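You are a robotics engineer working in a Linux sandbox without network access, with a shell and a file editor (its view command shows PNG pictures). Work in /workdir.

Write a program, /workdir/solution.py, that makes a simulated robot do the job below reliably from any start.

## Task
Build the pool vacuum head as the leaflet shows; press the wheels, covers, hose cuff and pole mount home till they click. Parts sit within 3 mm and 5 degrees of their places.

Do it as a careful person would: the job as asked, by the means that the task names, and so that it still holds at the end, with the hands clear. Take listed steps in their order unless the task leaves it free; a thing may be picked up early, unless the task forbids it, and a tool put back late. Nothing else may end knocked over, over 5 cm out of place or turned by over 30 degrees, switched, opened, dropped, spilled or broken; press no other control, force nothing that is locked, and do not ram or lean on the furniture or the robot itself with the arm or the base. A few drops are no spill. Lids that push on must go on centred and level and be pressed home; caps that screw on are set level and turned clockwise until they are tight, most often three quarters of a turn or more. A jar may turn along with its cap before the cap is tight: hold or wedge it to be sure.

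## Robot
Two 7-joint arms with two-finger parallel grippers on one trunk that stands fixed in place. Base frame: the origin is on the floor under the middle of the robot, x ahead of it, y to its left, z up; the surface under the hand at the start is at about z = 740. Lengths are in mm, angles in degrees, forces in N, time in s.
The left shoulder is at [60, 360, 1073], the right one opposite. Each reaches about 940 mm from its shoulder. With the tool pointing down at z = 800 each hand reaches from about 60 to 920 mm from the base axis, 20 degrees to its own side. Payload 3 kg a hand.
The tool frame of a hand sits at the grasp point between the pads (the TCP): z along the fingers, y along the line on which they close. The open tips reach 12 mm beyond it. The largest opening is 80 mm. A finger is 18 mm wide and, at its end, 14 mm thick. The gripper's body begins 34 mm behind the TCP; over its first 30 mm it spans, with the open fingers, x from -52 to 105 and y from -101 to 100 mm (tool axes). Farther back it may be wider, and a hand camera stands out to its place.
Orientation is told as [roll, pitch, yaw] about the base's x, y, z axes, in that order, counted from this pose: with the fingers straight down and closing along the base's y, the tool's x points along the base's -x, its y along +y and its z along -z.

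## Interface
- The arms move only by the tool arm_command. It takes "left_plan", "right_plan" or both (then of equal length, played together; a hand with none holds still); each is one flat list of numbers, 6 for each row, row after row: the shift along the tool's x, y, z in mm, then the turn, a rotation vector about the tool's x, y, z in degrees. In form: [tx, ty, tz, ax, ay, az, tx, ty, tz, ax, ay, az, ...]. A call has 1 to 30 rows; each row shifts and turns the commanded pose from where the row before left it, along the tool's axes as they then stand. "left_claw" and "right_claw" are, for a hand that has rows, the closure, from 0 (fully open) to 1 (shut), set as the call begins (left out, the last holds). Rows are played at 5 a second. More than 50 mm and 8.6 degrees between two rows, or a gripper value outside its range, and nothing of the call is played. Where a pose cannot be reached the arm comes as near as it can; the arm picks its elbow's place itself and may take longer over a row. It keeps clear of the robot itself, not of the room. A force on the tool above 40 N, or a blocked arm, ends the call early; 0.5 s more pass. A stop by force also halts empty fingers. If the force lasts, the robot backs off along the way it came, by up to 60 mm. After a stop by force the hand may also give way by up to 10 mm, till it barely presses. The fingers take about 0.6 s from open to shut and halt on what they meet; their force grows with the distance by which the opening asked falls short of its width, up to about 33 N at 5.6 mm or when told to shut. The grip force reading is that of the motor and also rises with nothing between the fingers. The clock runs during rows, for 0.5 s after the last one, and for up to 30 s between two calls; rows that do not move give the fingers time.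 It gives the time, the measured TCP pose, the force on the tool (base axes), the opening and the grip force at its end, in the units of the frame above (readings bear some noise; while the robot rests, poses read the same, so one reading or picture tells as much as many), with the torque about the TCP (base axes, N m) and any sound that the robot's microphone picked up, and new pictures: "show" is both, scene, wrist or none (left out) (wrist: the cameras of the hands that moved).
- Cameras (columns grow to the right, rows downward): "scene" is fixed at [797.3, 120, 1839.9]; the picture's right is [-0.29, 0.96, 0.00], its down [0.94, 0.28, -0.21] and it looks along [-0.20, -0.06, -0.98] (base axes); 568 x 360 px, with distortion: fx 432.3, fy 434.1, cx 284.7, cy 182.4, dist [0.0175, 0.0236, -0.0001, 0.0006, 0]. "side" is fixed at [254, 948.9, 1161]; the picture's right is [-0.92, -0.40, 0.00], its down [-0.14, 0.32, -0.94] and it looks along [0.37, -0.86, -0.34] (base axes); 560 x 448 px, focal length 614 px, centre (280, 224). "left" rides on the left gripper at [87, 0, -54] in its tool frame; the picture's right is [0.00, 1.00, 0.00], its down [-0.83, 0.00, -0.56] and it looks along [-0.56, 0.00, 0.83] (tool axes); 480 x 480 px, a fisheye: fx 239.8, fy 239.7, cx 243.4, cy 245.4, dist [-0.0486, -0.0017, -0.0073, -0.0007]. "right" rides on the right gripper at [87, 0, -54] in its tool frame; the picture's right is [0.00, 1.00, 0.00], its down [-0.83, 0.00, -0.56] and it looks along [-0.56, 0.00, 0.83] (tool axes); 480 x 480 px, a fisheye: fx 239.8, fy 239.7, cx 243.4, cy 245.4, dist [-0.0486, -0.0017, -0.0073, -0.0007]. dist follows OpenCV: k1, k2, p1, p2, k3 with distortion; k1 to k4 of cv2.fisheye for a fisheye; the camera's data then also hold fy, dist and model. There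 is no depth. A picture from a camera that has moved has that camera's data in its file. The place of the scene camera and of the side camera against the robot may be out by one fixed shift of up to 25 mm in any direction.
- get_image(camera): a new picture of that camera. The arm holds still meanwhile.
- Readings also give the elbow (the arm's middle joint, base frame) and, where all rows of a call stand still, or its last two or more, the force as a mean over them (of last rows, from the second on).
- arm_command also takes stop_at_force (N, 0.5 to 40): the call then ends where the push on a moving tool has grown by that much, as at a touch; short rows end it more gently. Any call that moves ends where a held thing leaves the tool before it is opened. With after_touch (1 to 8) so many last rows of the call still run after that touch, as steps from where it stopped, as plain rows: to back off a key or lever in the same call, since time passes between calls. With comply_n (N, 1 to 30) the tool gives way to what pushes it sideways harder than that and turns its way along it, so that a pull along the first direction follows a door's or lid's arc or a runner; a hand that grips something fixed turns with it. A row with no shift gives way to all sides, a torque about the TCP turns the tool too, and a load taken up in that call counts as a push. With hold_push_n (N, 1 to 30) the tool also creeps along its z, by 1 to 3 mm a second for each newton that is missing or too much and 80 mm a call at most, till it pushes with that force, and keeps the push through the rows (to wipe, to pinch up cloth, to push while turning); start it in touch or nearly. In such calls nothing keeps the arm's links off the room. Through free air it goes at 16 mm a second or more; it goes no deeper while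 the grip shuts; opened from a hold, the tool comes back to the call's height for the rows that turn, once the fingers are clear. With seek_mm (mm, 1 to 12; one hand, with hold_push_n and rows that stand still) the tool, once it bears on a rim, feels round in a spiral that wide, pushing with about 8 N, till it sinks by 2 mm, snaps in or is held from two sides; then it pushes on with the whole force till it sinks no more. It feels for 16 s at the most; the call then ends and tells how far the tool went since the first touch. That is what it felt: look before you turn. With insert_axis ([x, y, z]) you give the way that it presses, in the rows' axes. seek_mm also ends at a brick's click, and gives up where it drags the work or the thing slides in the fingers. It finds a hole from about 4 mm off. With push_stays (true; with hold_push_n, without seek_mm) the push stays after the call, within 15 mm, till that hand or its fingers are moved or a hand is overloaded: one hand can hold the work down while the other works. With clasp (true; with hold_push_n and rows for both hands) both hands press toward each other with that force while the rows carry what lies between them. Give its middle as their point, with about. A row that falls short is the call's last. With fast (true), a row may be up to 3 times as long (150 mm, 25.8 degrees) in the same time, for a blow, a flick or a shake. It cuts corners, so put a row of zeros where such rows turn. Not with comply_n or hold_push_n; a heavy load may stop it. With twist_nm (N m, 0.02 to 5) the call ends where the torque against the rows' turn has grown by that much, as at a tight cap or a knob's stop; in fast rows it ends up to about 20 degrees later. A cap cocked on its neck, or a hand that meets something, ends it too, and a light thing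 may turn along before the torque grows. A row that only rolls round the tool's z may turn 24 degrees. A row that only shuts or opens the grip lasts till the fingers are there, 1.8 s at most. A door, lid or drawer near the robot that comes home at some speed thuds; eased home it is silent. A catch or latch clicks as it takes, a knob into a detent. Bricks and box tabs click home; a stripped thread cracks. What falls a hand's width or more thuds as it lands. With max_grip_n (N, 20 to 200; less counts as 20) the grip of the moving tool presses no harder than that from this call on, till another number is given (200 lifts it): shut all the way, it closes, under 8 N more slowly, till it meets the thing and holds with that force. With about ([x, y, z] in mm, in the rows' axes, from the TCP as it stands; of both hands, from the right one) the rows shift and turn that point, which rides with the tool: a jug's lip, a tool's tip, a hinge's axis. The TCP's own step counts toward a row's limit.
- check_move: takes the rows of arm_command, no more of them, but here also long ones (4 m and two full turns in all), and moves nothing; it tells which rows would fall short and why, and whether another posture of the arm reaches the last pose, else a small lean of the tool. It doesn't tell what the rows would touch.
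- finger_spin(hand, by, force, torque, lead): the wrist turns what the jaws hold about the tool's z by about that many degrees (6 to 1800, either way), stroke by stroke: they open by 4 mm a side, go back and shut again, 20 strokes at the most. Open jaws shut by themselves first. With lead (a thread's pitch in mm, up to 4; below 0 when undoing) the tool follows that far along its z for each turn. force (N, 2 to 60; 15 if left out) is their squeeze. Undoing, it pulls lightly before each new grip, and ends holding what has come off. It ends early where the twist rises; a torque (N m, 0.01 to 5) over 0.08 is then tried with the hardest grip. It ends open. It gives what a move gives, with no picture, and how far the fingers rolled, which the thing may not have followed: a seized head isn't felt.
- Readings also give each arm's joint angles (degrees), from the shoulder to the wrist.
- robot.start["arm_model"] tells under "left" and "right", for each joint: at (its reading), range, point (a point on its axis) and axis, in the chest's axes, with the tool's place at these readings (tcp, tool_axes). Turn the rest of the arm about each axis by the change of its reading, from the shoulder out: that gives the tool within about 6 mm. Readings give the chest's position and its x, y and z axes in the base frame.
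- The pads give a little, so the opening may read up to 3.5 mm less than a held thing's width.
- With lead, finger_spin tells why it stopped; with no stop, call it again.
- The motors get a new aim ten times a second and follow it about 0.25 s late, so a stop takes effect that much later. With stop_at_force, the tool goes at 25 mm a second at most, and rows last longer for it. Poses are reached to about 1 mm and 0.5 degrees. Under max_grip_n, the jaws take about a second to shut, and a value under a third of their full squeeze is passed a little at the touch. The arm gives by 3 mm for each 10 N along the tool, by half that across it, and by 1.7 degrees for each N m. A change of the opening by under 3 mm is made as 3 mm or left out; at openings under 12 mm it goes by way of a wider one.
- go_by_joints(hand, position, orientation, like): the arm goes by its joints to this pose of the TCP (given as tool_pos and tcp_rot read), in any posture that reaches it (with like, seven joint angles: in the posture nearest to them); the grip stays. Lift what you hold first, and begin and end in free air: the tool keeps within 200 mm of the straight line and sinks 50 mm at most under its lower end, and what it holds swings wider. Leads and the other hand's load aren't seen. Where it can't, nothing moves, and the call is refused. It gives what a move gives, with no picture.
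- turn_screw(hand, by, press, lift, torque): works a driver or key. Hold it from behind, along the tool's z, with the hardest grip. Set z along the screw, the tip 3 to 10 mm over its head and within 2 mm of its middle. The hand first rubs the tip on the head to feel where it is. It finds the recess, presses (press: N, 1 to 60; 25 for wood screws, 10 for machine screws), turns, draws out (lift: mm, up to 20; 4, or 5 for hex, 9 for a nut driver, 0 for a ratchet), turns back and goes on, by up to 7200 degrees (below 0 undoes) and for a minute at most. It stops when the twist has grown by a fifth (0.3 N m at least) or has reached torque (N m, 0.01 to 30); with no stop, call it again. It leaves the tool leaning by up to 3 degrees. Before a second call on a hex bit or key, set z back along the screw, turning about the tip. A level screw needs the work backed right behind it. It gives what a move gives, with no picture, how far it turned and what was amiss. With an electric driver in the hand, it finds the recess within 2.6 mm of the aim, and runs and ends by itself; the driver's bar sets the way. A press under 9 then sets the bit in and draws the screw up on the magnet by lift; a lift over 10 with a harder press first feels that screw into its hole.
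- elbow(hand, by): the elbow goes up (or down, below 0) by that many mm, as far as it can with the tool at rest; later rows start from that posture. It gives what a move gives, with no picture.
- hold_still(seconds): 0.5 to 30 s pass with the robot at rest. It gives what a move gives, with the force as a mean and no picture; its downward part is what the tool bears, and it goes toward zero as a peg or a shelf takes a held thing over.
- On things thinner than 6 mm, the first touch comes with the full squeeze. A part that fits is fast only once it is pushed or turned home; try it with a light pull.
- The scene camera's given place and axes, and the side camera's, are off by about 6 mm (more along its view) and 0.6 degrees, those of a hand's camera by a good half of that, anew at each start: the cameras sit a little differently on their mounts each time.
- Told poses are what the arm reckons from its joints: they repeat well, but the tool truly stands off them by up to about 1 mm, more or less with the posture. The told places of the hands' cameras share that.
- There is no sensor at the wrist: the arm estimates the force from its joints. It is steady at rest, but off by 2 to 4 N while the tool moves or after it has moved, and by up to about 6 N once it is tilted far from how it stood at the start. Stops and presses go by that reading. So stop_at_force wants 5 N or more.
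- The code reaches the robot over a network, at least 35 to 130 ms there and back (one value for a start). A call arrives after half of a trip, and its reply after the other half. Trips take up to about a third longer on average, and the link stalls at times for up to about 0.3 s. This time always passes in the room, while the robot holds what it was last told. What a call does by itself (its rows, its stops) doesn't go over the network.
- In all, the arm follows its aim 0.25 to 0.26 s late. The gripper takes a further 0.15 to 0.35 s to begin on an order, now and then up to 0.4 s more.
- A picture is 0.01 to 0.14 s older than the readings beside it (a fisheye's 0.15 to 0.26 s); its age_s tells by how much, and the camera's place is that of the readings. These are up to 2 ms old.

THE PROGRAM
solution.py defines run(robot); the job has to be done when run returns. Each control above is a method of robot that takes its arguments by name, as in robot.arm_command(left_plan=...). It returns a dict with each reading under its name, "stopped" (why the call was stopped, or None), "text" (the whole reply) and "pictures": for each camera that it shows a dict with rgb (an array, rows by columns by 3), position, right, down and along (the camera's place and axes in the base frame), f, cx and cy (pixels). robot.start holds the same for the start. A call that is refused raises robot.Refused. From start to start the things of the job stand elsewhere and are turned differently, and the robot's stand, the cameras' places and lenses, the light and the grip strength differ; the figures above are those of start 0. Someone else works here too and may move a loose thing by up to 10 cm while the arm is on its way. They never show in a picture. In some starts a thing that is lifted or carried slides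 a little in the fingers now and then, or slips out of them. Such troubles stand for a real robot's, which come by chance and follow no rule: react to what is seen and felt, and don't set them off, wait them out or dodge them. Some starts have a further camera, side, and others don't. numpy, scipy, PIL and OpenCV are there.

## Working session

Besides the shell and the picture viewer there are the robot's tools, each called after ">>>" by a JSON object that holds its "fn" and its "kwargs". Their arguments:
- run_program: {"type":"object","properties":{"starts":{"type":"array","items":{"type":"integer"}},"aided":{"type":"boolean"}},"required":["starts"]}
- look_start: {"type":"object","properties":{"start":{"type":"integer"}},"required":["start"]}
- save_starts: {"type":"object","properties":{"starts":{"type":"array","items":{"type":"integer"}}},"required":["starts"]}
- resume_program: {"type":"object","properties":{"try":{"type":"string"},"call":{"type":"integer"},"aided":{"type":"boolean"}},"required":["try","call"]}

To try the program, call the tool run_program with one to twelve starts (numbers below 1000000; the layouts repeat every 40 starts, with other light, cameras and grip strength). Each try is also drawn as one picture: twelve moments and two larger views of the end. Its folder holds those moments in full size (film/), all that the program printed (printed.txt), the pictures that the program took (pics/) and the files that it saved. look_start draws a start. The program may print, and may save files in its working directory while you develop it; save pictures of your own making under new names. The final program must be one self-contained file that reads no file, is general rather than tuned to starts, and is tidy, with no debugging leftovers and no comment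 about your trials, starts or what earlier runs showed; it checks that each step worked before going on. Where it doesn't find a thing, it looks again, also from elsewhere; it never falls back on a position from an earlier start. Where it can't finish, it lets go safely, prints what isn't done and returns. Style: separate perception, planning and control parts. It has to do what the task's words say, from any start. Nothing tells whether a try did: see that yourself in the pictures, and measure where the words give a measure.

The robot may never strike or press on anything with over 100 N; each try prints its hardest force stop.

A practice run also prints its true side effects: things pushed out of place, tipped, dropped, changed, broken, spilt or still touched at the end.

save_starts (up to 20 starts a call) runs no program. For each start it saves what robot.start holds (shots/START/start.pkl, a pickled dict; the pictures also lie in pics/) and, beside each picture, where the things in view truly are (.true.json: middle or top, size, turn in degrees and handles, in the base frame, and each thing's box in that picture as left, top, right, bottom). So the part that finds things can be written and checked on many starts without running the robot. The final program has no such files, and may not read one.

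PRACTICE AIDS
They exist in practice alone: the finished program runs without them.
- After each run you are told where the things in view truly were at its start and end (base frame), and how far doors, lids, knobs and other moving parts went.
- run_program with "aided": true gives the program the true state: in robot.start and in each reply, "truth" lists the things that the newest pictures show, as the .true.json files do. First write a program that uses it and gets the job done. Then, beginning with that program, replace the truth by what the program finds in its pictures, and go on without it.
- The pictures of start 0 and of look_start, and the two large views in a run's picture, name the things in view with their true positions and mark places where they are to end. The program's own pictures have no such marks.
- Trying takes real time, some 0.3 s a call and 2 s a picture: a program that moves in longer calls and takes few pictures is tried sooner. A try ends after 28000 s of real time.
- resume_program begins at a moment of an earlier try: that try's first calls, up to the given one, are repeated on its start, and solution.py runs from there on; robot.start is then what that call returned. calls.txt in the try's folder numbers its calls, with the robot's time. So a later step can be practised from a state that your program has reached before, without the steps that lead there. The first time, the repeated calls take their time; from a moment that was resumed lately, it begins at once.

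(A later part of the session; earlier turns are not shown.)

```bash
cd /workdir/dev; cat src/40_planning.py
```

```text
# ======================================================================================
# Planning
# ======================================================================================

GATE = 75.0        # straight approaches begin this far out
BERTH = 14.0       # free moves keep this far from everything
CRUISE = 800.0     # and stay this high, since loose things may have been moved
LEAD = 3.0         # a leading corner lies this much lower than the two next to it
MOST_LEAN = 42.0   # of the tool from the vertical, near the table


def about(axis, angles):
    return Rotation.from_rotvec(np.multiply.outer(np.nan_to_num(angles), axis)).as_matrix()


class Arm:
    """Kinematics of one arm. A posture is its seven joint angles."""

    UPPER, FORE, HAND = np.array([[82.5, 0, 316], [-82.5, 0, 384], [-88, 0, 207]])
    RADII = np.array([85, 80, 80, 80, 75, 75, 80, 85, 62.0])

    def __init__(self, model, chest):
        self.shoulder = np.add(chest, model["point"][0])
        self.limits = np.array(model["range"], float)
        self.signs = np.where(np.arange(7) % 2, 1.0, np.sign(model["axis"][0][2]))
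        side = np.sign(self.shoulder[1])
        self.parked = self.posture(shift(330, 520 * side, TABLE + 290) @ turn(Z, 30 * side) @ TOOL_DOWN)[0]

    def forward(self, postures):
        """The tool's poses, and the middles of balls (RADII) that fill the links."""
        q = np.radians(np.atleast_2d(postures) * self.signs).T
        upper = about(Z, q[0]) @ about(Y, q[1]) @ about(Z, q[2])
        fore = upper @ about(Y, q[3])
        hand = fore @ about(Z, q[4]) @ about(Y, q[5])
        elbow = self.shoulder + upper @ self.UPPER
        wrist = elbow + fore @ self.FORE
        tools = np.tile(np.eye(4), (len(wrist), 1, 1))
        tools[:, :3, :3], tools[:, :3, 3] = hand @ about(Z, q[6]), wrist + hand @ self.HAND
        balls = [self.shoulder + share * (elbow - self.shoulder) for share in (0, 0.35, 0.7, 1)]
        balls += [wrist - share * fore[..., 2] for share in (290, 190, 95, 0)]
        return tools, np.stack(balls + [wrist + hand @ (self.HAND * X)], 1)

    def postures(self, tool):
        """All postures with the tool at this pose, in closed form for each angle of the last joint."""
        q7 = np.radians(np.arange(*self.limits[6], 1.5)) * self.signs[6]
        hand = tool[:3, :3] @ about(Z, -q7)
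        back = np.einsum("nji,nj->ni", hand, self.shoulder - tool[:3, 3] + hand @ self.HAND)
        upper, fore = np.linalg.norm(self.UPPER), np.linalg.norm(self.FORE)
        bend = ((back ** 2).sum(1) - upper ** 2 - fore ** 2) / (2 * upper * fore)
        q4 = (np.arccos(np.clip(bend, -1, 1)) + np.arctan2(*self.UPPER[::2]) - np.arctan2(*self.FORE[::2]))
        seen = -self.FORE - about(Y, -q4) @ self.UPPER
        slant = seen[:, 2] / np.hypot(back[:, 0], back[:, 2])
        real = (np.abs(bend) < 1) & (np.abs(slant) < 1)
        if not real.any():
            return np.zeros((0, 7))
        q4, q7, hand, back, seen, slant = (v[real] for v in (q4, q7, hand, back, seen, slant))
        found = []
        for wrist in (1, -1):
            q6 = wrist * np.arccos(slant) - np.arctan2(back[:, 0], back[:, 2])
            bent = np.einsum("nij,nj->ni", about(Y, q6), back)
            q5 = np.arctan2(0, seen[:, 0]) - np.arctan2(bent[:, 1], bent[:, 0])
            m = hand @ about(Y, -q6) @ about(Z, -q5) @ about(Y, -q4)
            found += [np.column_stack([np.arctan2(s * m[:, 1, 2], s * m[:, 0, 2]),
                                       s * np.arccos(np.clip(m[:, 2, 2], -1, 1)),
                                       np.arctan2(s * m[:, 2, 1], -s * m[:, 2, 0]), q4, q5, q6, q7])
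                      for s in (1, -1)]
        low, high = self.limits.T
        found = (np.degrees(np.vstack(found)) * self.signs - low) % 360 + low
        return found[((found > low + 4) & (found < high - 4)).all(1)]

    def strain(self, postures):
        """Grows near the joints' limits, near full stretch and away from elbow up."""
        room = np.minimum(postures - self.limits[:, 0], self.limits[:, 1] - postures)
        return ((np.maximum(0, 28 - room) ** 2).sum(-1) / 120
                + (np.maximum(0, 62 - postures[..., 3]) / 14) ** 2
                + ((postures[..., [0, 2, 4]] / [70, 55, 90]) ** 2).sum(-1))

    def posture(self, tool, like=None):
        """The easiest posture for a tool pose and its strain; (None, inf) if out of reach."""
        found = self.postures(tool)
        if not len(found):
            return None, np.inf
        strain = self.strain(found)
        best = (strain if like is None else strain + (((found - like) / 12) ** 2).sum(1)).argmin()
        return found[best], strain[best]


def box_distance(boxes, points):
    """The least distance from any of the points to any of the boxes; below zero inside."""
    if not len(points):
        return np.inf
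    out = [np.maximum(boxes[:, 0, i, None] - points[:, i], points[:, i] - boxes[:, 1, i, None]) for i in range(3)]
    deepest = np.maximum(np.maximum(out[0], out[1]), out[2]).min()
    return deepest if deepest < 0 else np.sqrt(sum(np.maximum(one, 0) ** 2 for one in out).min())


def lowest(tool, boxes):
    return (apply(tool, boxes.mean(1))[:, 2] - (boxes[:, 1] - boxes[:, 0]) / 2 @ np.abs(tool[2, :3])).min()


class Obstacles:
    """The table and the surfaces of some things, to measure a hand's distance from."""

    def __init__(self, things):
        self.floor = TABLE
        self.points = np.concatenate([np.zeros((0, 3))] + [
            apply(thing.pose, thing.kind.mesh.surface[0]) for thing in things])
        self.tree = cKDTree(self.points)

    def distance(self, tool, boxes, limit):
        """From boxes that ride with the tool to the nearest thing or the table, up to the limit."""
        least = min(limit, lowest(tool, boxes) - self.floor)
        low, high = boxes.min((0, 1)) - limit, boxes.max((0, 1)) + limit
        local = tool[:3, :3].T @ (self.points[self.points[:, 2] > lowest(tool, boxes) - limit] - tool[:3, 3]).T
        near = ((local > low[:, None]) & (local < high[:, None])).all(0)
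        return min(least, box_distance(boxes, local[:, near].T))

    def ball_distance(self, balls):
        """From the balls of an arm's links to the nearest thing or the table."""
        nearest = self.tree.query(balls, distance_upper_bound=150)[0]
        return (np.minimum(nearest, balls[..., 2] - TABLE) - Arm.RADII).min()


def load_boxes(kind, grip, gap):
    """The boxes of a hand, with one more round the part that it holds."""
    corners = apply(inv(grip), kind.mesh.corners)
    return np.concatenate([hand_boxes(gap), [[corners.min(0), corners.max(0)]]])


def lean_of(tool):
    return math.degrees(math.acos(max(-1.0, min(1.0, -tool[2, 2]))))


def gate_of(tool):
    """Where the straight way along the fingers to a pick begins."""
    return backed(tool, GATE / np.cos(np.radians(lean_of(tool))))


@dataclass
class Choice:
    """One way to do a step: the hand, the tool's pose, the grasp, and what all the rest costs."""
    cost: float = np.inf
    hand: str = None
    tool: np.ndarray = None
    grasp: Grasp = None
    seat: int = None


def cheapest(choices):
    return min(choices, key=lambda choice: choice.cost, default=Choice())


def room_between(given, taken):
    """How far apart two hands with these grasps stay as they come and go, up to 7 mm."""
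    room, boxes = 7.0, hand_boxes(given.gap)
    low, high = boxes.min((0, 1)) - room, boxes.max((0, 1)) + room
    for giver, taker in ((0, 0), (0, 15), (15, 0), (0, 35), (35, 0)):
        if room > 0:
            points = apply(inv(backed(given.pose, giver)) @ backed(taken.pose, taker), hand_outline(taken.gap))
            room = min(room, box_distance(boxes, points[((points > low) & (points < high)).all(1)]))
    return room


@lru_cache(maxsize=None)
def exchange(kind, given, taken):
    """The best pose, in a part's frame, for a second hand to take it in this grasp."""
    choices = []
    for twin in kind.turns:
        tool = twin @ taken.pose
        between = angle_between(given.pose[:3, 2], tool[:3, 2])
        room = room_between(given, Grasp(tool, taken.width)) if between > 75 else 0
        if room > 2:
            choices.append(Choice(8 / room + ((between - 100) / 60) ** 2, tool=tool))
    return cheapest(choices)


def rough_grasps(kind, pose):
    """Yields grasps from above on a part however it lies, the firmest first."""
    leans = [np.eye(4)] + [turn(turn(Z, heading)[:3, 0], lean) for lean in (20, 36) for heading in range(0, 360, 45)]
    found = []
    for lean, yaw in itertools.product(leans, range(0, 180, 15)):
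        axes = inv(pose) @ shift(*pose[:3, 3]) @ lean @ turn(Z, yaw) @ TOOL_DOWN
        points = apply(inv(axes), kind.mesh.surface[0][:2000])
        for along, depth in itertools.product((0, -10, 10, -22, 22, -45, 45), (26, 18, 12, 8)):
            column = points[np.abs(points[:, 0] - along) < 9]
            tips = column[:, 2].min(initial=np.inf) + depth
            held = column[column[:, 2] < tips]
            core = held[(np.abs(held[:, 0] - along) < 6) & (held[:, 2] < tips - 3), 1]
            if len(core) > 8 and 8 < np.ptp(held[:, 1]) < 68:
                low, high = held[:, 1].min(), held[:, 1].max()
                first, second = held[held[:, 1] < low + 1].mean(0), held[held[:, 1] > high - 1].mean(0)
                wedge, skew = high - low - np.ptp(core), np.hypot(*(second - first)[::2]) / (high - low)
                cost = (0.6 * wedge ** 2 + 10 * skew ** 2 + (np.hypot(along, (low + high) / 2) / 12) ** 2
                        + (14 / depth) ** 2 + (lean_of(lean @ TOOL_DOWN) / 20) ** 2)
                found.append((cost, axes @ shift(along, (low + high) / 2, tips - 12), high - low))
    for cost, grip, width in sorted(found, key=lambda one: one[0])[:1500]:
        yield from (Grasp(grip @ twin, width, cost, rough=True) for twin in HALF_TURN)


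class PartPlanner:
    """Finds the way of one part to a free seat: pick, hand over or set down, and insert."""

    HANDOVER, DETOUR = 6.0, 25.0

    def __init__(self, arms, scene, thing):
        self.arms, self.scene, self.thing, self.kind = arms, scene, thing, thing.kind
        self.obstacles = Obstacles(scene.besides(thing))
        self.insertion = lru_cache(maxsize=None)(self.insertion)
        self.handover = lru_cache(maxsize=None)(self.handover)

    def reach_cost(self, hand, tool, gate, grasp, least):
        """The cost of coming straight from the gate to a tool pose and working the jaws there.

        It is inf if that leaves less room than the least.
        """
        if lean_of(tool) > MOST_LEAN:
            return np.inf
        arm, boxes, room = self.arms[hand], hand_boxes(grasp.gap, grasp.width), 6.0
        for share in (0, 0.2, 0.45, 0.7, 1):
            room = min(room, self.obstacles.distance(shift(*share * (gate - tool)[:3, 3]) @ tool, boxes, 6))
            if room < least:
                return np.inf
        posture, strain = arm.posture(tool)
        if posture is None:
            return np.inf
        outer = arm.posture(gate, posture)[0]
        if outer is None or np.abs(outer - posture).max() > 45:
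            return np.inf
        if self.obstacles.ball_distance(arm.forward([posture, outer])[1]) < BERTH:
            return np.inf
        return strain + (lean_of(tool) / 20) ** 2 + 2 / max(room, 0.5)

    def seat_cost(self, hand, tool, grasp, least):
        if lean_of(tool) > 22 - 4 * least or grasp.width > 40:
            return np.inf
        return self.reach_cost(hand, tool, raised(tool, GATE), grasp, least)

    def insertion(self, hand, grasp):
        """The best free seat for the part as this hand holds it."""
        choices = []
        for seat in self.open_seats:
            for twin in self.kind.turns:
                tool = self.scene.body.pose @ self.kind.seats[seat] @ twin @ grasp.pose
                choices.append(Choice(self.seat_cost(hand, tool, grasp, 0.3), hand, tool, grasp, seat))
        return cheapest(choices)

    @cached_property
    def open_seats(self):
        """The free seats that no loose thing lies in or over."""
        strays = Obstacles([thing for thing in self.scene.among("loose") if thing not in (self.thing, self.scene.body)])
        seats = {seat: apply(self.scene.body.pose @ self.kind.seats[seat], self.kind.mesh.surface[0])
                 for seat in self.scene.free_seats(self.kind)}
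        return [seat for seat, points in seats.items()
                if strays.tree.query(np.vstack([points, points + 15 * Z]), distance_upper_bound=2.5)[0].min() > 2]

    def handover(self, hand, grasp, depth=2):
        """The best grasp for the other hand to take the part in, on its way to a seat."""
        best, taker = Choice(), OTHER[hand]
        for taken in sorted(self.kind.grasps, key=lambda one: one.cost):
            rest = self.HANDOVER + taken.cost
            if rest >= best.cost:
                break
            onward = self.insertion(taker, taken).cost
            if depth > 1 and onward > self.HANDOVER and taken.cost < 1.6:
                onward = min(onward, self.handover(taker, taken, depth - 1).cost)
            if rest + onward < best.cost:
                meeting = exchange(self.kind, grasp, taken)
                best = cheapest([best, Choice(rest + onward + meeting.cost, taker, meeting.tool, taken)])
        return best

    def onward_cost(self, hand, grasp):
        direct = self.insertion(hand, grasp).cost
        return direct if direct < self.HANDOVER else min(direct, self.handover(hand, grasp).cost)

    def take_cost(self, hand, tool, grasp, failed):
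        """The cost of reaching a part, raised for each pick like it that has failed."""
        return (self.reach_cost(hand, tool, gate_of(tool), grasp, 1.2)
                + sum(6 for side, other in failed if side == hand and max(gap_between(other, tool)) < 12))

    def pick(self, pose, detour=DETOUR, failed=()):
        """The best pick of the part at this pose; detour is the cost of setting it down elsewhere."""
        best = Choice()
        for grasp, hand in itertools.product(sorted(self.kind.grasps, key=lambda one: one.cost), self.arms):
            tools = sorted((pose @ twin @ grasp.pose for twin in self.kind.turns), key=lean_of)
            if grasp.cost >= best.cost or lean_of(tools[0]) > MOST_LEAN:
                continue
            reach = cheapest(Choice(self.take_cost(hand, tool, grasp, failed), tool=tool)
                             for tool in tools if grasp.cost + (lean_of(tool) / 20) ** 2 < best.cost)
            if grasp.cost + reach.cost < best.cost:
                cost = grasp.cost + reach.cost + min(self.onward_cost(hand, grasp), detour)
                best = cheapest([best, Choice(cost, hand, reach.tool, grasp)])
        for grasp in rough_grasps(self.kind, pose) if best.cost > detour + 8 else ():
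            if detour + 8 + grasp.cost >= best.cost:
                break
            tool = pose @ grasp.pose
            best = cheapest([best] + [Choice(detour + 5 + grasp.cost + self.take_cost(hand, tool, grasp, failed),
                                             hand, tool, grasp) for hand in self.arms])
        return best

    def set_down(self, hand, grasp):
        """Where to lay the held part on the table so that it can be taken well from there."""
        hanging = TOOL_DOWN @ inv(grasp.pose)
        hanging = raised(hanging, -min(apply(hanging, self.kind.mesh.corners)[:, 2].min(), -14))
        hanging[:2, 3] = 0
        settled = min((self.kind.resting(up) @ twin for up in self.kind.ups for twin in self.kind.turns),
                      key=lambda pose: lean_of(pose @ grasp.pose))
        fallback = Choice()
        for spot in itertools.islice(self.free_spots(), 8):
            for rest in (settled, hanging):
                tools = [shift(*spot, TABLE) @ turn(Z, yaw) @ rest @ grasp.pose for yaw in range(0, 360, 30)]
                choices = [Choice(self.reach_cost(hand, tool, raised(tool, GATE), grasp, 0.5), hand, tool, grasp)
                           for tool in tools]
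                choices = sorted((one for one in choices if one.cost < np.inf), key=lambda one: one.cost)
                for choice in choices[:2]:
                    if rest is hanging or self.pick(choice.tool @ inv(grasp.pose), np.inf).cost < self.DETOUR:
                        return choice
                if choices:
                    fallback = cheapest([fallback] + choices)
                    break
        return fallback

    def free_spots(self):
        """Yields places of bare table that lie well apart, the roomiest and handiest first."""
        spots = plane_points(360, 780, -380, 380, 20).reshape(-1, 3) + (TABLE + 12) * Z
        room = np.minimum(self.obstacles.tree.query(spots)[0] - self.kind.mesh.radius, 60)
        order, given = np.argsort(np.linalg.norm(spots[:, :2] - (480, 0), axis=1) / 8 - room), []
        for spot in spots[order][room[order] > 15, :2]:
            if all(np.linalg.norm(spot - other) > 70 for other in given):
                given.append(spot)
                yield spot

    def crowding(self, pose):
        """Whether the part at this pose would come close to another thing."""
        return self.obstacles.tree.query(apply(pose, self.kind.mesh.surface[0]))[0].min() < 8

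    def meeting_place(self, hand, given, taken):
        """The best pose of the part for a handover: low, easy for both arms, over bare table."""
        grasps = {hand: given, OTHER[hand]: taken}
        left, right = (grasps[side].pose[:3, 2] for side in ("left", "right"))
        middle = (given.pose[:3, 3] + taken.pose[:3, 3]) / 2
        down = left + right if np.linalg.norm(left + right) > 0.3 else -given.pose[:3, 0]
        pair, found = frame(middle, right - left, down), []
        for x, y, forward in itertools.product((380, 460, 540, 620), (-120, 0, 120), (0, 25)):
            below = self.obstacles.tree.query([x, y, TABLE + 15])[0]
            for height in (110, 140, 180, 240):
                pose = shift(x, y, TABLE + height) @ turn(Y, -forward) @ frame((0, 0, 0), Y, -Z) @ inv(pair)
                cost = height / 40 + 3 * (below < 45)
                for side, grasp in grasps.items():
                    cost += self.meeting_cost(side, pose @ grasp.pose, grasp) if cost < np.inf else 0
                if cost < np.inf:
                    found.append(Choice(cost, tool=pose))
                    break
        return cheapest(found).tool

    def meeting_cost(self, hand, tool, grasp):
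        arm = self.arms[hand]
        if self.obstacles.distance(tool, load_boxes(self.kind, grasp.pose, 80), 30) < BERTH + 8:
            return np.inf
        posture, strain = arm.posture(tool)
        if posture is None:
            return np.inf
        outer = arm.posture(backed(tool, GATE), posture)[0]
        if outer is None or np.abs(outer - posture).max() > 45:
            return np.inf
        clear = self.obstacles.ball_distance(arm.forward([posture, outer])[1]) > BERTH + 8
        return strain if clear else np.inf


class PathPlanner:
    """Finds moves by the joints that keep one arm and its load off the things and the other arm."""

    def __init__(self, arm, boxes, obstacles, other_arm, other_posture, other_boxes):
        self.arm, self.boxes, self.obstacles = arm, boxes, obstacles
        tools, balls = other_arm.forward(other_posture)
        self.other_tool, self.other_balls, self.other_boxes = tools[0], balls[0], other_boxes
        self.outline = boxes_mesh(boxes).surface[0][::6]

    def room(self, posture):
        """The least distance from the arm in this posture to anything, up to twice the berth."""
        (tool,), (balls,) = self.arm.forward(posture)
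        apart = np.linalg.norm(balls[:, None] - self.other_balls, axis=2) - Arm.RADII[:, None] - Arm.RADII
        outline = apply(tool, self.outline)
        to_links = np.linalg.norm(outline[:, None] - self.other_balls, axis=2) - Arm.RADII
        back = inv(self.other_tool)
        to_hand = [box_distance(self.other_boxes, apply(back, balls[i:i + 1])) - Arm.RADII[i] for i in (-3, -2, -1)]
        return min(self.obstacles.distance(tool, self.boxes, 2 * BERTH), self.obstacles.ball_distance(balls),
                   apart.min(), to_links.min(), *to_hand, box_distance(self.other_boxes, apply(back, outline)))

    def is_clear(self, start, goal, least):
        steps = np.linspace(start, goal, int(np.abs((goal - start) * [1, 1, 1, 1, 0.5, 0.5, 0.25]).max() / 1.5) + 3)
        places = self.arm.forward(steps)[0][:, :3, 3]
        if places[:, 2].min() < min(places[0, 2], places[-1, 2]) - 35:
            return False
        order = np.argsort(np.random.default_rng(0).random(len(steps)))
        return all(self.room(steps[i]) >= least for i in order)

    def paths(self, start, goal):
        """Yields clear lists of postures that end at the goal, the shortest first."""
        ends = [lowest(tool, self.boxes) for tool in self.arm.forward([start, goal])[0]]
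        self.obstacles.floor = min(CRUISE, *ends) - BERTH
        least = min(BERTH, self.room(start) - 1, self.room(goal) - 1)
        if self.room(goal) < 4:
            return
        lift, random = -np.eye(7)[1], np.random.default_rng(0)
        routes = [[]] + [[start + share * (goal - start) + angle * lift for share in shares]
                         for angle in (5, 10, 18, 30) for shares in ((0.5,), (0.2, 0.8), (0, 0.5, 1))]
        routes += [[start + 12 * lift, self.arm.parked, goal + 12 * lift]]
        routes += [[start + 8 * lift, (start + goal) / 2 + 15 * lift + random.normal(0, 22, 7), goal + 8 * lift]
                   for _ in range(40)]
        for route in routes:
            stops = [start] + [np.clip(via, self.arm.limits[:, 0] + 6, self.arm.limits[:, 1] - 6)
                               for via in route] + [goal]
            if all(self.is_clear(a, b, least) for a, b in zip(stops, stops[1:])):
                yield stops[1:]


def corner_first(kind, seat, inset, height):
    """A snug part's pose when it leans so that one corner of its foot leads.

    That corner is at this height over its place in the seat, and inset from both its walls.
    """
    corner = np.array(kind.snug_corner)
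    lean = turn(np.degrees([-LEAD / 2 / corner[1], LEAD / 2 / corner[0], 0]))
    return seat @ shift(-inset, -inset, height) @ shift(*corner) @ lean @ shift(*-corner)


def viewpoints(arm, boxes, obstacles, target, height, heading, aside):
    """Tool poses that put the camera over a target, best first.

    heading counts from the arm's reach; aside is how far the camera should be off the target's vertical.
    """
    outward = np.degrees(np.arctan2(*(target - arm.shoulder)[1::-1]))
    found = []
    for yaw, lean, off in itertools.product(range(-180, 180, 30), (0, 18, 35), (37, 87)):
        tool = (shift(*target) @ turn(Z, outward) @ turn(Y, -lean) @ turn(Z, yaw) @ TOOL_DOWN
                @ shift(off - CAMERA_X, 0, -height))
        posture, strain = arm.posture(tool)
        cost = strain + (lean / 18) ** 2 + (off != aside) + (((yaw - heading + 180) % 360 - 180) / 25) ** 2
        found.append((cost, tool, posture))
    for cost, tool, posture in sorted(found, key=lambda one: one[0]):
        if (cost < np.inf and obstacles.distance(tool, boxes, 30) > BERTH + 10
                and obstacles.ball_distance(arm.forward(posture)[1]) > BERTH + 10):
            yield tool
```

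```bash
cd /workdir/dev; cat src/32_find.py
```

```text
CREDIBLE = 0.3   # the least quality of a sighting that counts
UNUSUAL = 0.88   # the quality of a sighting in an unusual attitude is scaled by this


def around(place, half):
    """A square area of the bench: x from, to, y from, to."""
    return np.repeat(place[:2], 2) + half * np.array([-1, 1, -1, 1])


def colour_match(kind, pose, views):
    """How much of a thing's surface the views see, and how much of that has its colour.

    Faces that look sideways lie in the shade and count less.
    """
    points, normals = (values[:500] for values in kind.mesh.surface)
    seen, shown = [0.0], [0.0]
    lit = 0.3 + np.maximum(normals @ pose[2, :3], 0)
    for view in views:
        eye = apply(inv(pose), view.eye)
        facing = (unit(eye - points) * normals).sum(1)
        area = np.where(facing > 0.15, lit * facing * ~kind.mesh.hides(eye, points), 0)
        weight = area * view.sees(apply(pose, points)) / (area.sum() + 1e-9)
        seen.append(weight.sum())
        shown.append(weight @ view.sample(view.colours[kind.colour], view.project(apply(pose, points))))
    return max(seen), sum(shown) / (sum(seen) + 1e-9)


def best_views(views, pose, count=3):
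    """The views that see a place from nearest by and most nearly from above."""
    around = pose[:3, 3] + 25 * np.array([X, -X, Y, -Y, 0 * Z])
    worth = [view.sees(around).mean() * (view.eye - pose[:3, 3])[2] / ((view.eye - pose[:3, 3]) ** 2).sum()
             for view in views]
    return [views[i] for i in np.argsort(worth)[::-1][:count] if worth[i] > 0.4 * max(worth)]


def evidence(views, colour, grid):
    """How well the views bear out a colour at each point of a level grid, from -1 to 1."""
    total, weights = np.zeros(grid.shape[:2], np.float32), 1e-30
    for view in views:
        sight = grid[1::3, 1::3] - view.eye
        ends = view.eye + sight * (TABLE - view.eye[2]) / sight[..., 2:]
        weight = view.sees(ends.reshape(-1, 3)).reshape(ends.shape[:2]) * (sight[..., 2] / (sight ** 2).sum(2)) ** 4
        weight = cv2.resize(weight, grid.shape[1::-1], interpolation=cv2.INTER_NEAREST)
        total = total + weight * (2 * view.sample(view.colours[colour], view.project(grid)) - 1)
        weights = weights + weight
    return (total / weights).astype(np.float32)


def footprint(mesh, pose, pitch):
    """A filter that answers to the mesh's outline as seen from above."""
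    half = int(mesh.radius / pitch) + 6
    inside = np.zeros((2 * half + 1,) * 2, np.uint8)
    cv2.fillConvexPoly(inside, cv2.convexHull(
        np.rint(16 * (apply(pose, mesh.corners)[:, :2] / pitch + half)).astype(np.int32)), 1, shift=4)
    ring = ndimage.binary_dilation(inside, iterations=4) & (inside == 0)
    return (inside / inside.sum() - 0.5 * ring / ring.sum()).astype(np.float32)


def rough_poses(kind, views, area, rest, count):
    """Poses in one attitude where the kind's colour fills its footprint."""
    pitch = max(3.0, kind.mesh.radius / 45)
    margin = kind.mesh.radius * np.array([-1, 1, -1, 1])
    grid = plane_points(*np.add(area, margin), pitch) + rest[2, 3] * Z
    seen = evidence(views, kind.colour, grid)
    if kind.seats:  # a patch that may be much wider than any part is something else
        disc = cv2.getStructuringElement(cv2.MORPH_ELLIPSE, (25, 25))
        seen[cv2.morphologyEx(np.uint8(seen > -0.2), cv2.MORPH_OPEN, disc) > 0] = 0
    yaws = np.arange(0, 360, 10)
    scores = np.array([cv2.filter2D(seen, -1, footprint(kind.mesh, turn(Z, yaw) @ rest, pitch),
                                    borderType=cv2.BORDER_CONSTANT) for yaw in yaws])
    best, poses = scores.max(0), []
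    peaks = np.argwhere((best == ndimage.maximum_filter(best, 11)) & (best > (0.25 if kind is BODY else 0.55)))
    for row, column in sorted(peaks, key=lambda peak: -best[tuple(peak)])[:count]:
        here, tried = scores[:, row, column], []
        for index in np.argsort(-here):
            pose = shift(*grid[row, column, :2]) @ turn(Z, yaws[index]) @ rest
            if here[index] > here.max() - 0.15 and len(tried) < 8 and all(
                    gap_between(kind.nearest_twin(pose, other), other)[1] > 0.7 * np.degrees(
                        min(16 / kind.mesh.radius + 0.15, 0.45)) for other in tried):
                tried.append(pose)
        poses += tried
    return poses


def tumbled_poses(kind, views, place, count=8):
    """Poses near a place, in any attitude, whose silhouettes fill most of the kind's colour and least else."""
    grid = plane_points(*around(place, 210), 1.5) + TABLE * Z
    votes = [evidence([view], kind.colour, grid) for view in views]
    points, normals = (values[:150] for values in kind.mesh.surface)

    def scores(spins, places):
        total, spots, faces = 0, points @ spins.mT + places[:, None], normals @ spins.mT
        for view, vote in zip(views, votes):
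            sight = spots - view.eye
            stretch = (TABLE - view.eye[2]) / sight[..., 2]
            ends = view.eye[:2] + sight[..., :2] * stretch[..., None]
            area = np.maximum(-(faces * sight).sum(2), 0) * stretch ** 3 / np.linalg.norm(view.eye - place)
            total = total + (area * view.sample(vote, (ends - grid[0, 0, :2]) / 1.5)).sum(1)
        return total

    random, kept = np.random.default_rng(0), 30
    spins = Rotation.random(4000, random).as_matrix()
    places = place + random.normal(0, 4 + kind.mesh.radius / 6, (4000, 3))
    places[:, 2] = TABLE + random.uniform(0, 35, 4000) - (spins[:, 2] @ points.T).min(1)
    best = np.argsort(-scores(spins, places))[:kept]
    for scale in (1.0, 0.7, 0.5, 0.3, 0.2):
        steps = random.normal(0, scale, (kept * 40, 6)) * np.tile(np.linspace(0, 1, 40), kept)[:, None]
        spins = Rotation.from_rotvec(0.3 * steps[:, 3:]).as_matrix() @ spins[best].repeat(40, 0)
        places = places[best].repeat(40, 0) + 6 * steps[:, :3]
        score = scores(spins, places)
        best = 40 * np.arange(kept) + score.reshape(kept, 40).argmax(1)
    return [frame(places[i], spins[i, :, 0], spins[i, :, 2]) for i in best[np.argsort(-score[best])][:count]]


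@dataclass
class Sighting:
    """A kind at a pose, and how well the pictures show it there, from 0 to 1."""
    kind: Kind
    pose: np.ndarray
    quality: float

    def overlaps(self, other):
        for one, two in ((self, other), (other, self)):
            low, high = two.kind.mesh.corners.min(0), two.kind.mesh.corners.max(0)
            core = apply(inv(two.pose) @ one.pose, 0.7 * one.kind.mesh.surface[0])
            if ((core > low) & (core < high)).all(1).mean() > 0.3:
                return True
        return False

    def sinks_into(self, body):
        """Whether the part would reach well into the table or into the body's plate."""
        corners = apply(inv(body.pose) @ self.pose, self.kind.mesh.corners)
        over_plate = (np.abs(corners[:, :2]) < (146, 76)).all(1)
        over_slot = (np.abs(np.abs(corners[:, :2]) - FORKS[-1]) < (12, 26)).all(1)
        return (corners[:, 2] - PLATE * (over_plate & ~over_slot)).min() < -3.5


def sight(kind, pose, views, spread, reach):
    """Fits a kind near a pose and judges the fit by its edges and its colour."""
    fit = fit_edges(kind.mesh, pose, views, spread, reach)
    seen, shown = colour_match(kind, fit.pose, views)
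    enough = 0.15 if kind is BODY else 0.5
    steepness = max((unit(view.eye - fit.pose[:3, 3])[2] for view in views), default=0)
    quality = fit.support * shown * min(1.0, seen / enough) * float(ramp(steepness, 0.3, 0.55))
    return Sighting(kind, kind.nearest_twin(fit.pose, pose), quality)


def sight_lying(kind, pose, views, play):
    """Sights a thing that lies about this far from a pose, and settles it on the table if it fits."""
    nearest = min(np.linalg.norm(view.eye - pose[:3, 3]) for view in views)
    angle = np.degrees(play / kind.mesh.radius)
    tilt = 0.3 if len(kind.ups) == 1 else angle
    free = sight(kind, pose, views, [play, play, play / 2, tilt, tilt, 1.5 * angle], 4 + 400 * play / nearest)
    up = max((twin[:3, :3] @ up for twin in kind.turns for up in kind.ups), key=lambda up: up @ free.pose[2, :3])
    if kind.is_round and abs(up[2]) < 0.99:
        up = np.r_[unit(free.pose[2, :2]) * np.hypot(*up[:2]), up[2]]
    rest = swing(free.pose[:3, :3] @ up, Z) @ free.pose
    rest[:3, 3] = *free.pose[:2, 3], TABLE - (kind.mesh.corners @ rest[2, :3]).min() * bool(kind.seats)
    if gap_between(rest, free.pose)[0] > 6 or gap_between(rest, free.pose)[1] > 10:
        return free
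    level = min(0.5, 30 / kind.mesh.radius)
    settled = sight(kind, rest, views, [2, 2, 0.5, level, level, angle / 2], 4 + 400 / nearest)
    settled.quality *= 1.1
    return max(free, settled, key=lambda one: one.quality)


def attitudes(kind, thorough):
    """The resting poses over the table's origin in which a kind is looked for, the usual one first."""
    heights = (0, PLATE, 2 * PLATE) if thorough and kind.seats else (0,)
    return [raised(kind.resting(up), TABLE + height) for up in kind.ups for height in heights]


def look_alikes(pose):
    """Poses that are easily mistaken for this one: turned about the thing's axes, or higher up."""
    turned = [pose @ turn(axis, angle) for axis in (X, Y, Z) for angle in (-15, 15, -45, 45, 90, 180)]
    return turned + [raised(pose, height) for height in (-8, 0, 8, 16)]


def sight_past(known, kind, pose, views):
    """Sights a kind near a rough pose, past the known things. The body takes its seated parts along."""
    riders = [thing for thing in known if kind is BODY and thing.state == "seated"]
    one = Sighting(kind, pose, 0.0)
    for _ in range(2 if riders else 1):
        blockers = [Thing(thing.kind, one.pose @ thing.kind.seats[thing.seat]) if thing in riders else thing
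                    for thing in known]
        if near := best_views([view.past(blockers) for view in views], one.pose):
            one = sight_lying(kind, one.pose, near, 5 + kind.mesh.radius / 30)
    return one


def leading(sightings, kind, count):
    """The best sightings of a kind that lie apart."""
    chosen = []
    for one in sorted(sightings, key=lambda one: -one.quality):
        if one.kind is kind and all(gap_between(one.pose, other.pose)[0] > 40 for other in chosen):
            chosen.append(one)
    return [one for one in chosen[:count] if one.quality > 0.05]


def find(kinds, views, known, area, thorough):
    """Looks for one thing of each listed kind, all of one family, where no known thing is.

    The family's other kinds are tried too, so that none of them is taken for what is wanted.
    """
    family = kinds[0].family
    alike = [thing for thing in known if family == "paper" or thing.kind.family in (family, "paper")]
    masked, open_views = ([view.past(things) for view in views] for things in (alike, known))
    body = next((thing for thing in known if thing.kind is BODY), None)
    sightings = []

    def try_poses(kind, poses, trust):
        for pose in poses:
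            sightings.append(sight_past(known, kind, pose, views))
            sightings[-1].quality *= trust

    for kind in (kind for kind in KINDS if kind.family == family):
        for rank, rest in enumerate(attitudes(kind, thorough and kind in kinds)):
            try_poses(kind, rough_poses(kind, masked, area, rest, len(kinds) + 1),
                      (UNUSUAL if rank else 1.0) * (1.0 if kind in kinds else 0.8))
        for seat in kind.seats if body and kind in kinds else ():
            pose = body.pose @ raised(seat, 3.0 * kind.clicks)
            seen, shown = colour_match(kind, pose, open_views)
            if seen > 0.3 and shown > 0.5:
                sightings.append(sight(kind, pose, best_views(open_views, pose), [1, 1, 2, 3, 3, 3], 6))
        if thorough and kind.seats and kind in kinds:
            for one in leading(sightings, kind, 2 + kinds.count(kind)):
                try_poses(kind, tumbled_poses(kind, best_views(masked, one.pose), one.pose[:3, 3]), UNUSUAL)
            for one in leading(sightings, kind, 1 + kinds.count(kind)):
                try_poses(kind, look_alikes(one.pose), UNUSUAL)
    if body and kinds[0].seats:
        sightings = [one for one in sightings if not one.sinks_into(body)]
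    wanted, found = list(kinds), []
    for one in sorted(sightings, key=lambda one: -one.quality):
        if one.quality > CREDIBLE and not any(one.overlaps(other) for other in found + alike):
            if one.kind in wanted:
                wanted.remove(one.kind)
                found.append(one)
            elif one.kind not in kinds:
                alike.append(one)
    return found


def camera_mount(views, body):
    """How a hand's camera truly sits against its told pose, from views of the body at rest.

    Returns the mount and the worst misfit of a view, in units of what a view may be out.
    """
    body, unknowns = frame((*body[:2, 3], TABLE), body[:3, 0], Z), np.zeros(9)
    prior = np.array([4, 4, 6, 0.4, 0.4, 0.4, 20, 20, 5])

    def model(values):
        return step_pose(values[:6]), shift(*values[6:8]) @ body @ turn(Z, values[8])

    def misfits(values):
        mount, pose = model(values)
        seen = [told @ mount @ relative for told, relative, _ in samples]
        return np.concatenate([values / prior] + [
            weight @ np.r_[(one - pose)[:3, 3], pose_step(one @ inv(pose))[3:]]
            for one, (_, _, weight) in zip(seen, samples)])

    for play, reach in ((7.0, 16), (3.0, 6)):
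        mount, pose = model(unknowns)
        samples, spread = [], play * np.array([1, 1, 1, 0.15, 0.15, 0.2])
        for view in views:
            view.pose = view.told @ mount
            fit = fit_edges(BODY.mesh, pose, [view], spread, reach)
            if fit.support > 0.35 and fit.count > 100:
                wobble = 0.3 + np.linalg.norm(view.eye - pose[:3, 3]) / 700
                noise = inv(fit.information + np.diag(spread ** -2)) + np.diag([wobble] * 3 + [0.1] * 3) ** 2
                samples.append((view.told, inv(view.pose) @ fit.pose, np.linalg.cholesky(inv(noise)).T))
        if len(samples) < max(3, len(views) - 3):
            return np.eye(4), np.inf
        unknowns = least_squares(misfits, unknowns, loss="soft_l1", f_scale=2).x
    return model(unknowns)[0], np.abs(misfits(unknowns)[9:]).max()


@dataclass
class Hold:
    """A part in a hand: its grasp as last seen, and as the pads took it or it last slid to."""
    thing: Thing
    grasp: Grasp
    anchor: np.ndarray
    tries: int = 3   # how often more the part is taken onward in this grasp before it is laid down

    SLIDES = [(0, 0, 0), (7, 0, 0), (-7, 0, 0), (0, 7, 0), (0, -7, 0), (0, 0, 14), (0, 0, -14),
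              (14, 0, 0), (-14, 0, 0), (0, -14, 0), (0, 0, 30), (0, 0, -30)]  # x, z and pitch

    @classmethod
    def taken(cls, thing, pose, tool, grasp, gap):
        """The hold on a part that lay at this pose when the fingers shut on it."""
        if grasp.rough:
            return cls(thing, Grasp(inv(pose) @ tool, gap, rough=True), inv(pose) @ tool, tries=0)
        if thing.kind is WEIGHT and grasp.width < 20 and (gap < 16.6) != (grasp.width < 17):
            grasp = Grasp(turn(Y, 90) @ grasp.pose, 34 - grasp.width)  # it lay on its other face
            pose = pose @ turn(Y, -90)
        hold = cls(thing, grasp, grasp.pose)
        hold.anchor = hold.squared(inv(thing.kind.nearest_twin(pose, tool @ inv(grasp.pose))) @ tool)
        hold.grasp = Grasp(hold.anchor, grasp.width)
        return hold

    def squared(self, grip):
        """The pads centre and square a part; only its place in their plane is left to chance."""
        closing = self.anchor[:3, 1]
        if self.thing.kind is POLE_MOUNT:
            closing = unit(grip[:3, 1] * [1, 1, 0])
        square = swing(grip[:3, 1], closing) @ grip
        square[:3, 3] = grip[:3, 3] - closing * (closing @ grip[:3, 3])
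        return square

    def see(self, tool, views, height=None):
        """Fits the part in the fingers and tells whether it is there; height is its felt z, if any."""
        kind, pose = self.thing.kind, tool @ inv(self.anchor)
        twist = np.r_[0, 0, 0, np.abs(self.anchor[2, :3])] * (kind is POLE_MOUNT)
        firm = 2.5 * twist + [0.6, 0.4, 0.6, 0.25, 0.7, 0.25]
        loose = 5 * twist + [4, 0.4, 4, 0.25, 7, 0.25]
        if height is not None:
            pose, firm[[0, 2, 4]] = raised(pose, height - pose[2, 3]), (2.0, 0.3, 1.5)
        best = fit_edges(kind.mesh, pose, views, firm, 5, tool)
        stayed = best.support
        for x, z, pitch in self.SLIDES:
            slid = Fit(tool @ shift(x, 0, z) @ turn(Y, pitch) @ inv(self.anchor))
            for spread, reach in ((loose, 22), (np.minimum(loose, 2), 6)):
                slid = fit_edges(kind.mesh, tool @ inv(self.squared(inv(slid.pose) @ tool)), views, spread, reach, tool)
            if slid.support > max(stayed + 0.07, best.support):
                best = slid
            if best.support == stayed > 0.46 or best.support > 0.7:
                break
        self.grasp = Grasp(inv(kind.nearest_twin(best.pose, pose)) @ tool, self.grasp.width)
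        self.thing.pose = tool @ inv(self.grasp.pose)
        if best.support > stayed or height is not None or kind is POLE_MOUNT:
            self.anchor = self.squared(self.grasp.pose)
        return best.support > 0.3


class Scene:
    """What is known of all the things on the table."""

    def __init__(self):
        parts = [Thing(kind) for kind in LEAFLET_ORDER for _ in kind.seats]
        self.body, self.leaflet = Thing(BODY), Thing(LEAFLET)
        self.things = [self.body, self.leaflet, Thing(HOLDER)] + parts

    def among(self, *states):
        return [thing for thing in self.things if thing.state in states]

    def besides(self, thing=None):
        """All that stands on the table but this thing, as far as its place is known."""
        return [other for other in self.among("loose", "seated", "lost")
                if other is not thing and other.pose is not None]

    def free_seats(self, kind):
        taken = [thing.seat for thing in self.among("seated") if thing.kind is kind]
        return [seat for seat in range(len(kind.seats)) if seat not in taken]

    def next_kind(self):
        """What the leaflet fits next."""
        return next(kind for kind in LEAFLET_ORDER if self.free_seats(kind))

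    def lies_on_body(self, thing):
        return (np.abs((inv(self.body.pose) @ thing.pose)[:2, 3]) < (160, 90)).all()

    def place(self, thing, pose):
        """Notes where a thing lies; what sits on the body goes with the body."""
        thing.pose, thing.state, thing.vain_searches = pose, "loose", 0
        for part in self.among("seated"):
            part.pose = self.body.pose @ part.kind.seats[part.seat]

    def views_of(self, thing, views):
        others = [other for other in self.among("loose", "seated", "held") if other is not thing]
        return [view.past(others) for view in views]

    def follow(self, thing, views, play=3.0):
        """Fits a thing anew near its known pose; it counts as lost if the views don't show it there."""
        one = sight_lying(thing.kind, thing.pose, self.views_of(thing, views), play)
        if one.quality > CREDIBLE:
            self.place(thing, one.pose)
        else:
            thing.state = "lost"
        return thing.state == "loose"

    def sits(self, thing, views):
        """Whether the views, taken from different heights, show a part in its seat and not on top of it."""
        seat = self.body.pose @ thing.kind.seats[thing.seat]
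        one = sight(thing.kind, seat, self.views_of(thing, views), [1.5, 1.5, 2.5, 3, 3, 2], 8)
        distance, angle = gap_between(seat, one.pose)
        return one.quality > CREDIBLE and distance < 6 and angle < 11 and one.pose[2, 3] < seat[2, 3] + 2

    def share_seen(self, thing, views):
        return colour_match(thing.kind, thing.pose, self.views_of(thing, views))[0]

    def is_missing(self, thing, view):
        """Whether a thing's place is in plain sight and has little of its colour."""
        near = np.linalg.norm(view.eye - thing.pose[:3, 3]) < 280 + thing.kind.mesh.radius
        seen, shown = colour_match(thing.kind, thing.pose, self.views_of(thing, [view]))
        return near and seen > 0.7 and shown < 0.3

    def review(self, view, but=None):
        """Follows the body, and what has left its place, in a view taken for another end."""
        for thing in self.among("loose"):
            if thing is not but and (self.is_missing(thing, view)
                                     or thing is self.body and self.share_seen(thing, [view]) > 0.35):
                if not self.follow(thing, [view], 4.0):
                    self.search([view], around(view.eye, 220))

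    def search(self, views, area=BENCH, thorough=False, families=("blue", "paper", "brown", "yellow", "plain")):
        """Looks for lost things, family by family, the large ones first."""
        area = np.clip(area, np.repeat(BENCH[::2], 2), np.repeat(BENCH[1::2], 2))
        for family in families:
            lost = [thing for thing in self.among("lost") if thing.kind.family == family]
            if lost:
                known = self.among("loose", "seated", "held")
                for one in find([thing.kind for thing in lost], views, known, area, thorough):
                    self.place(next(t for t in lost if t.kind is one.kind and t.state == "lost"), one.pose)
```

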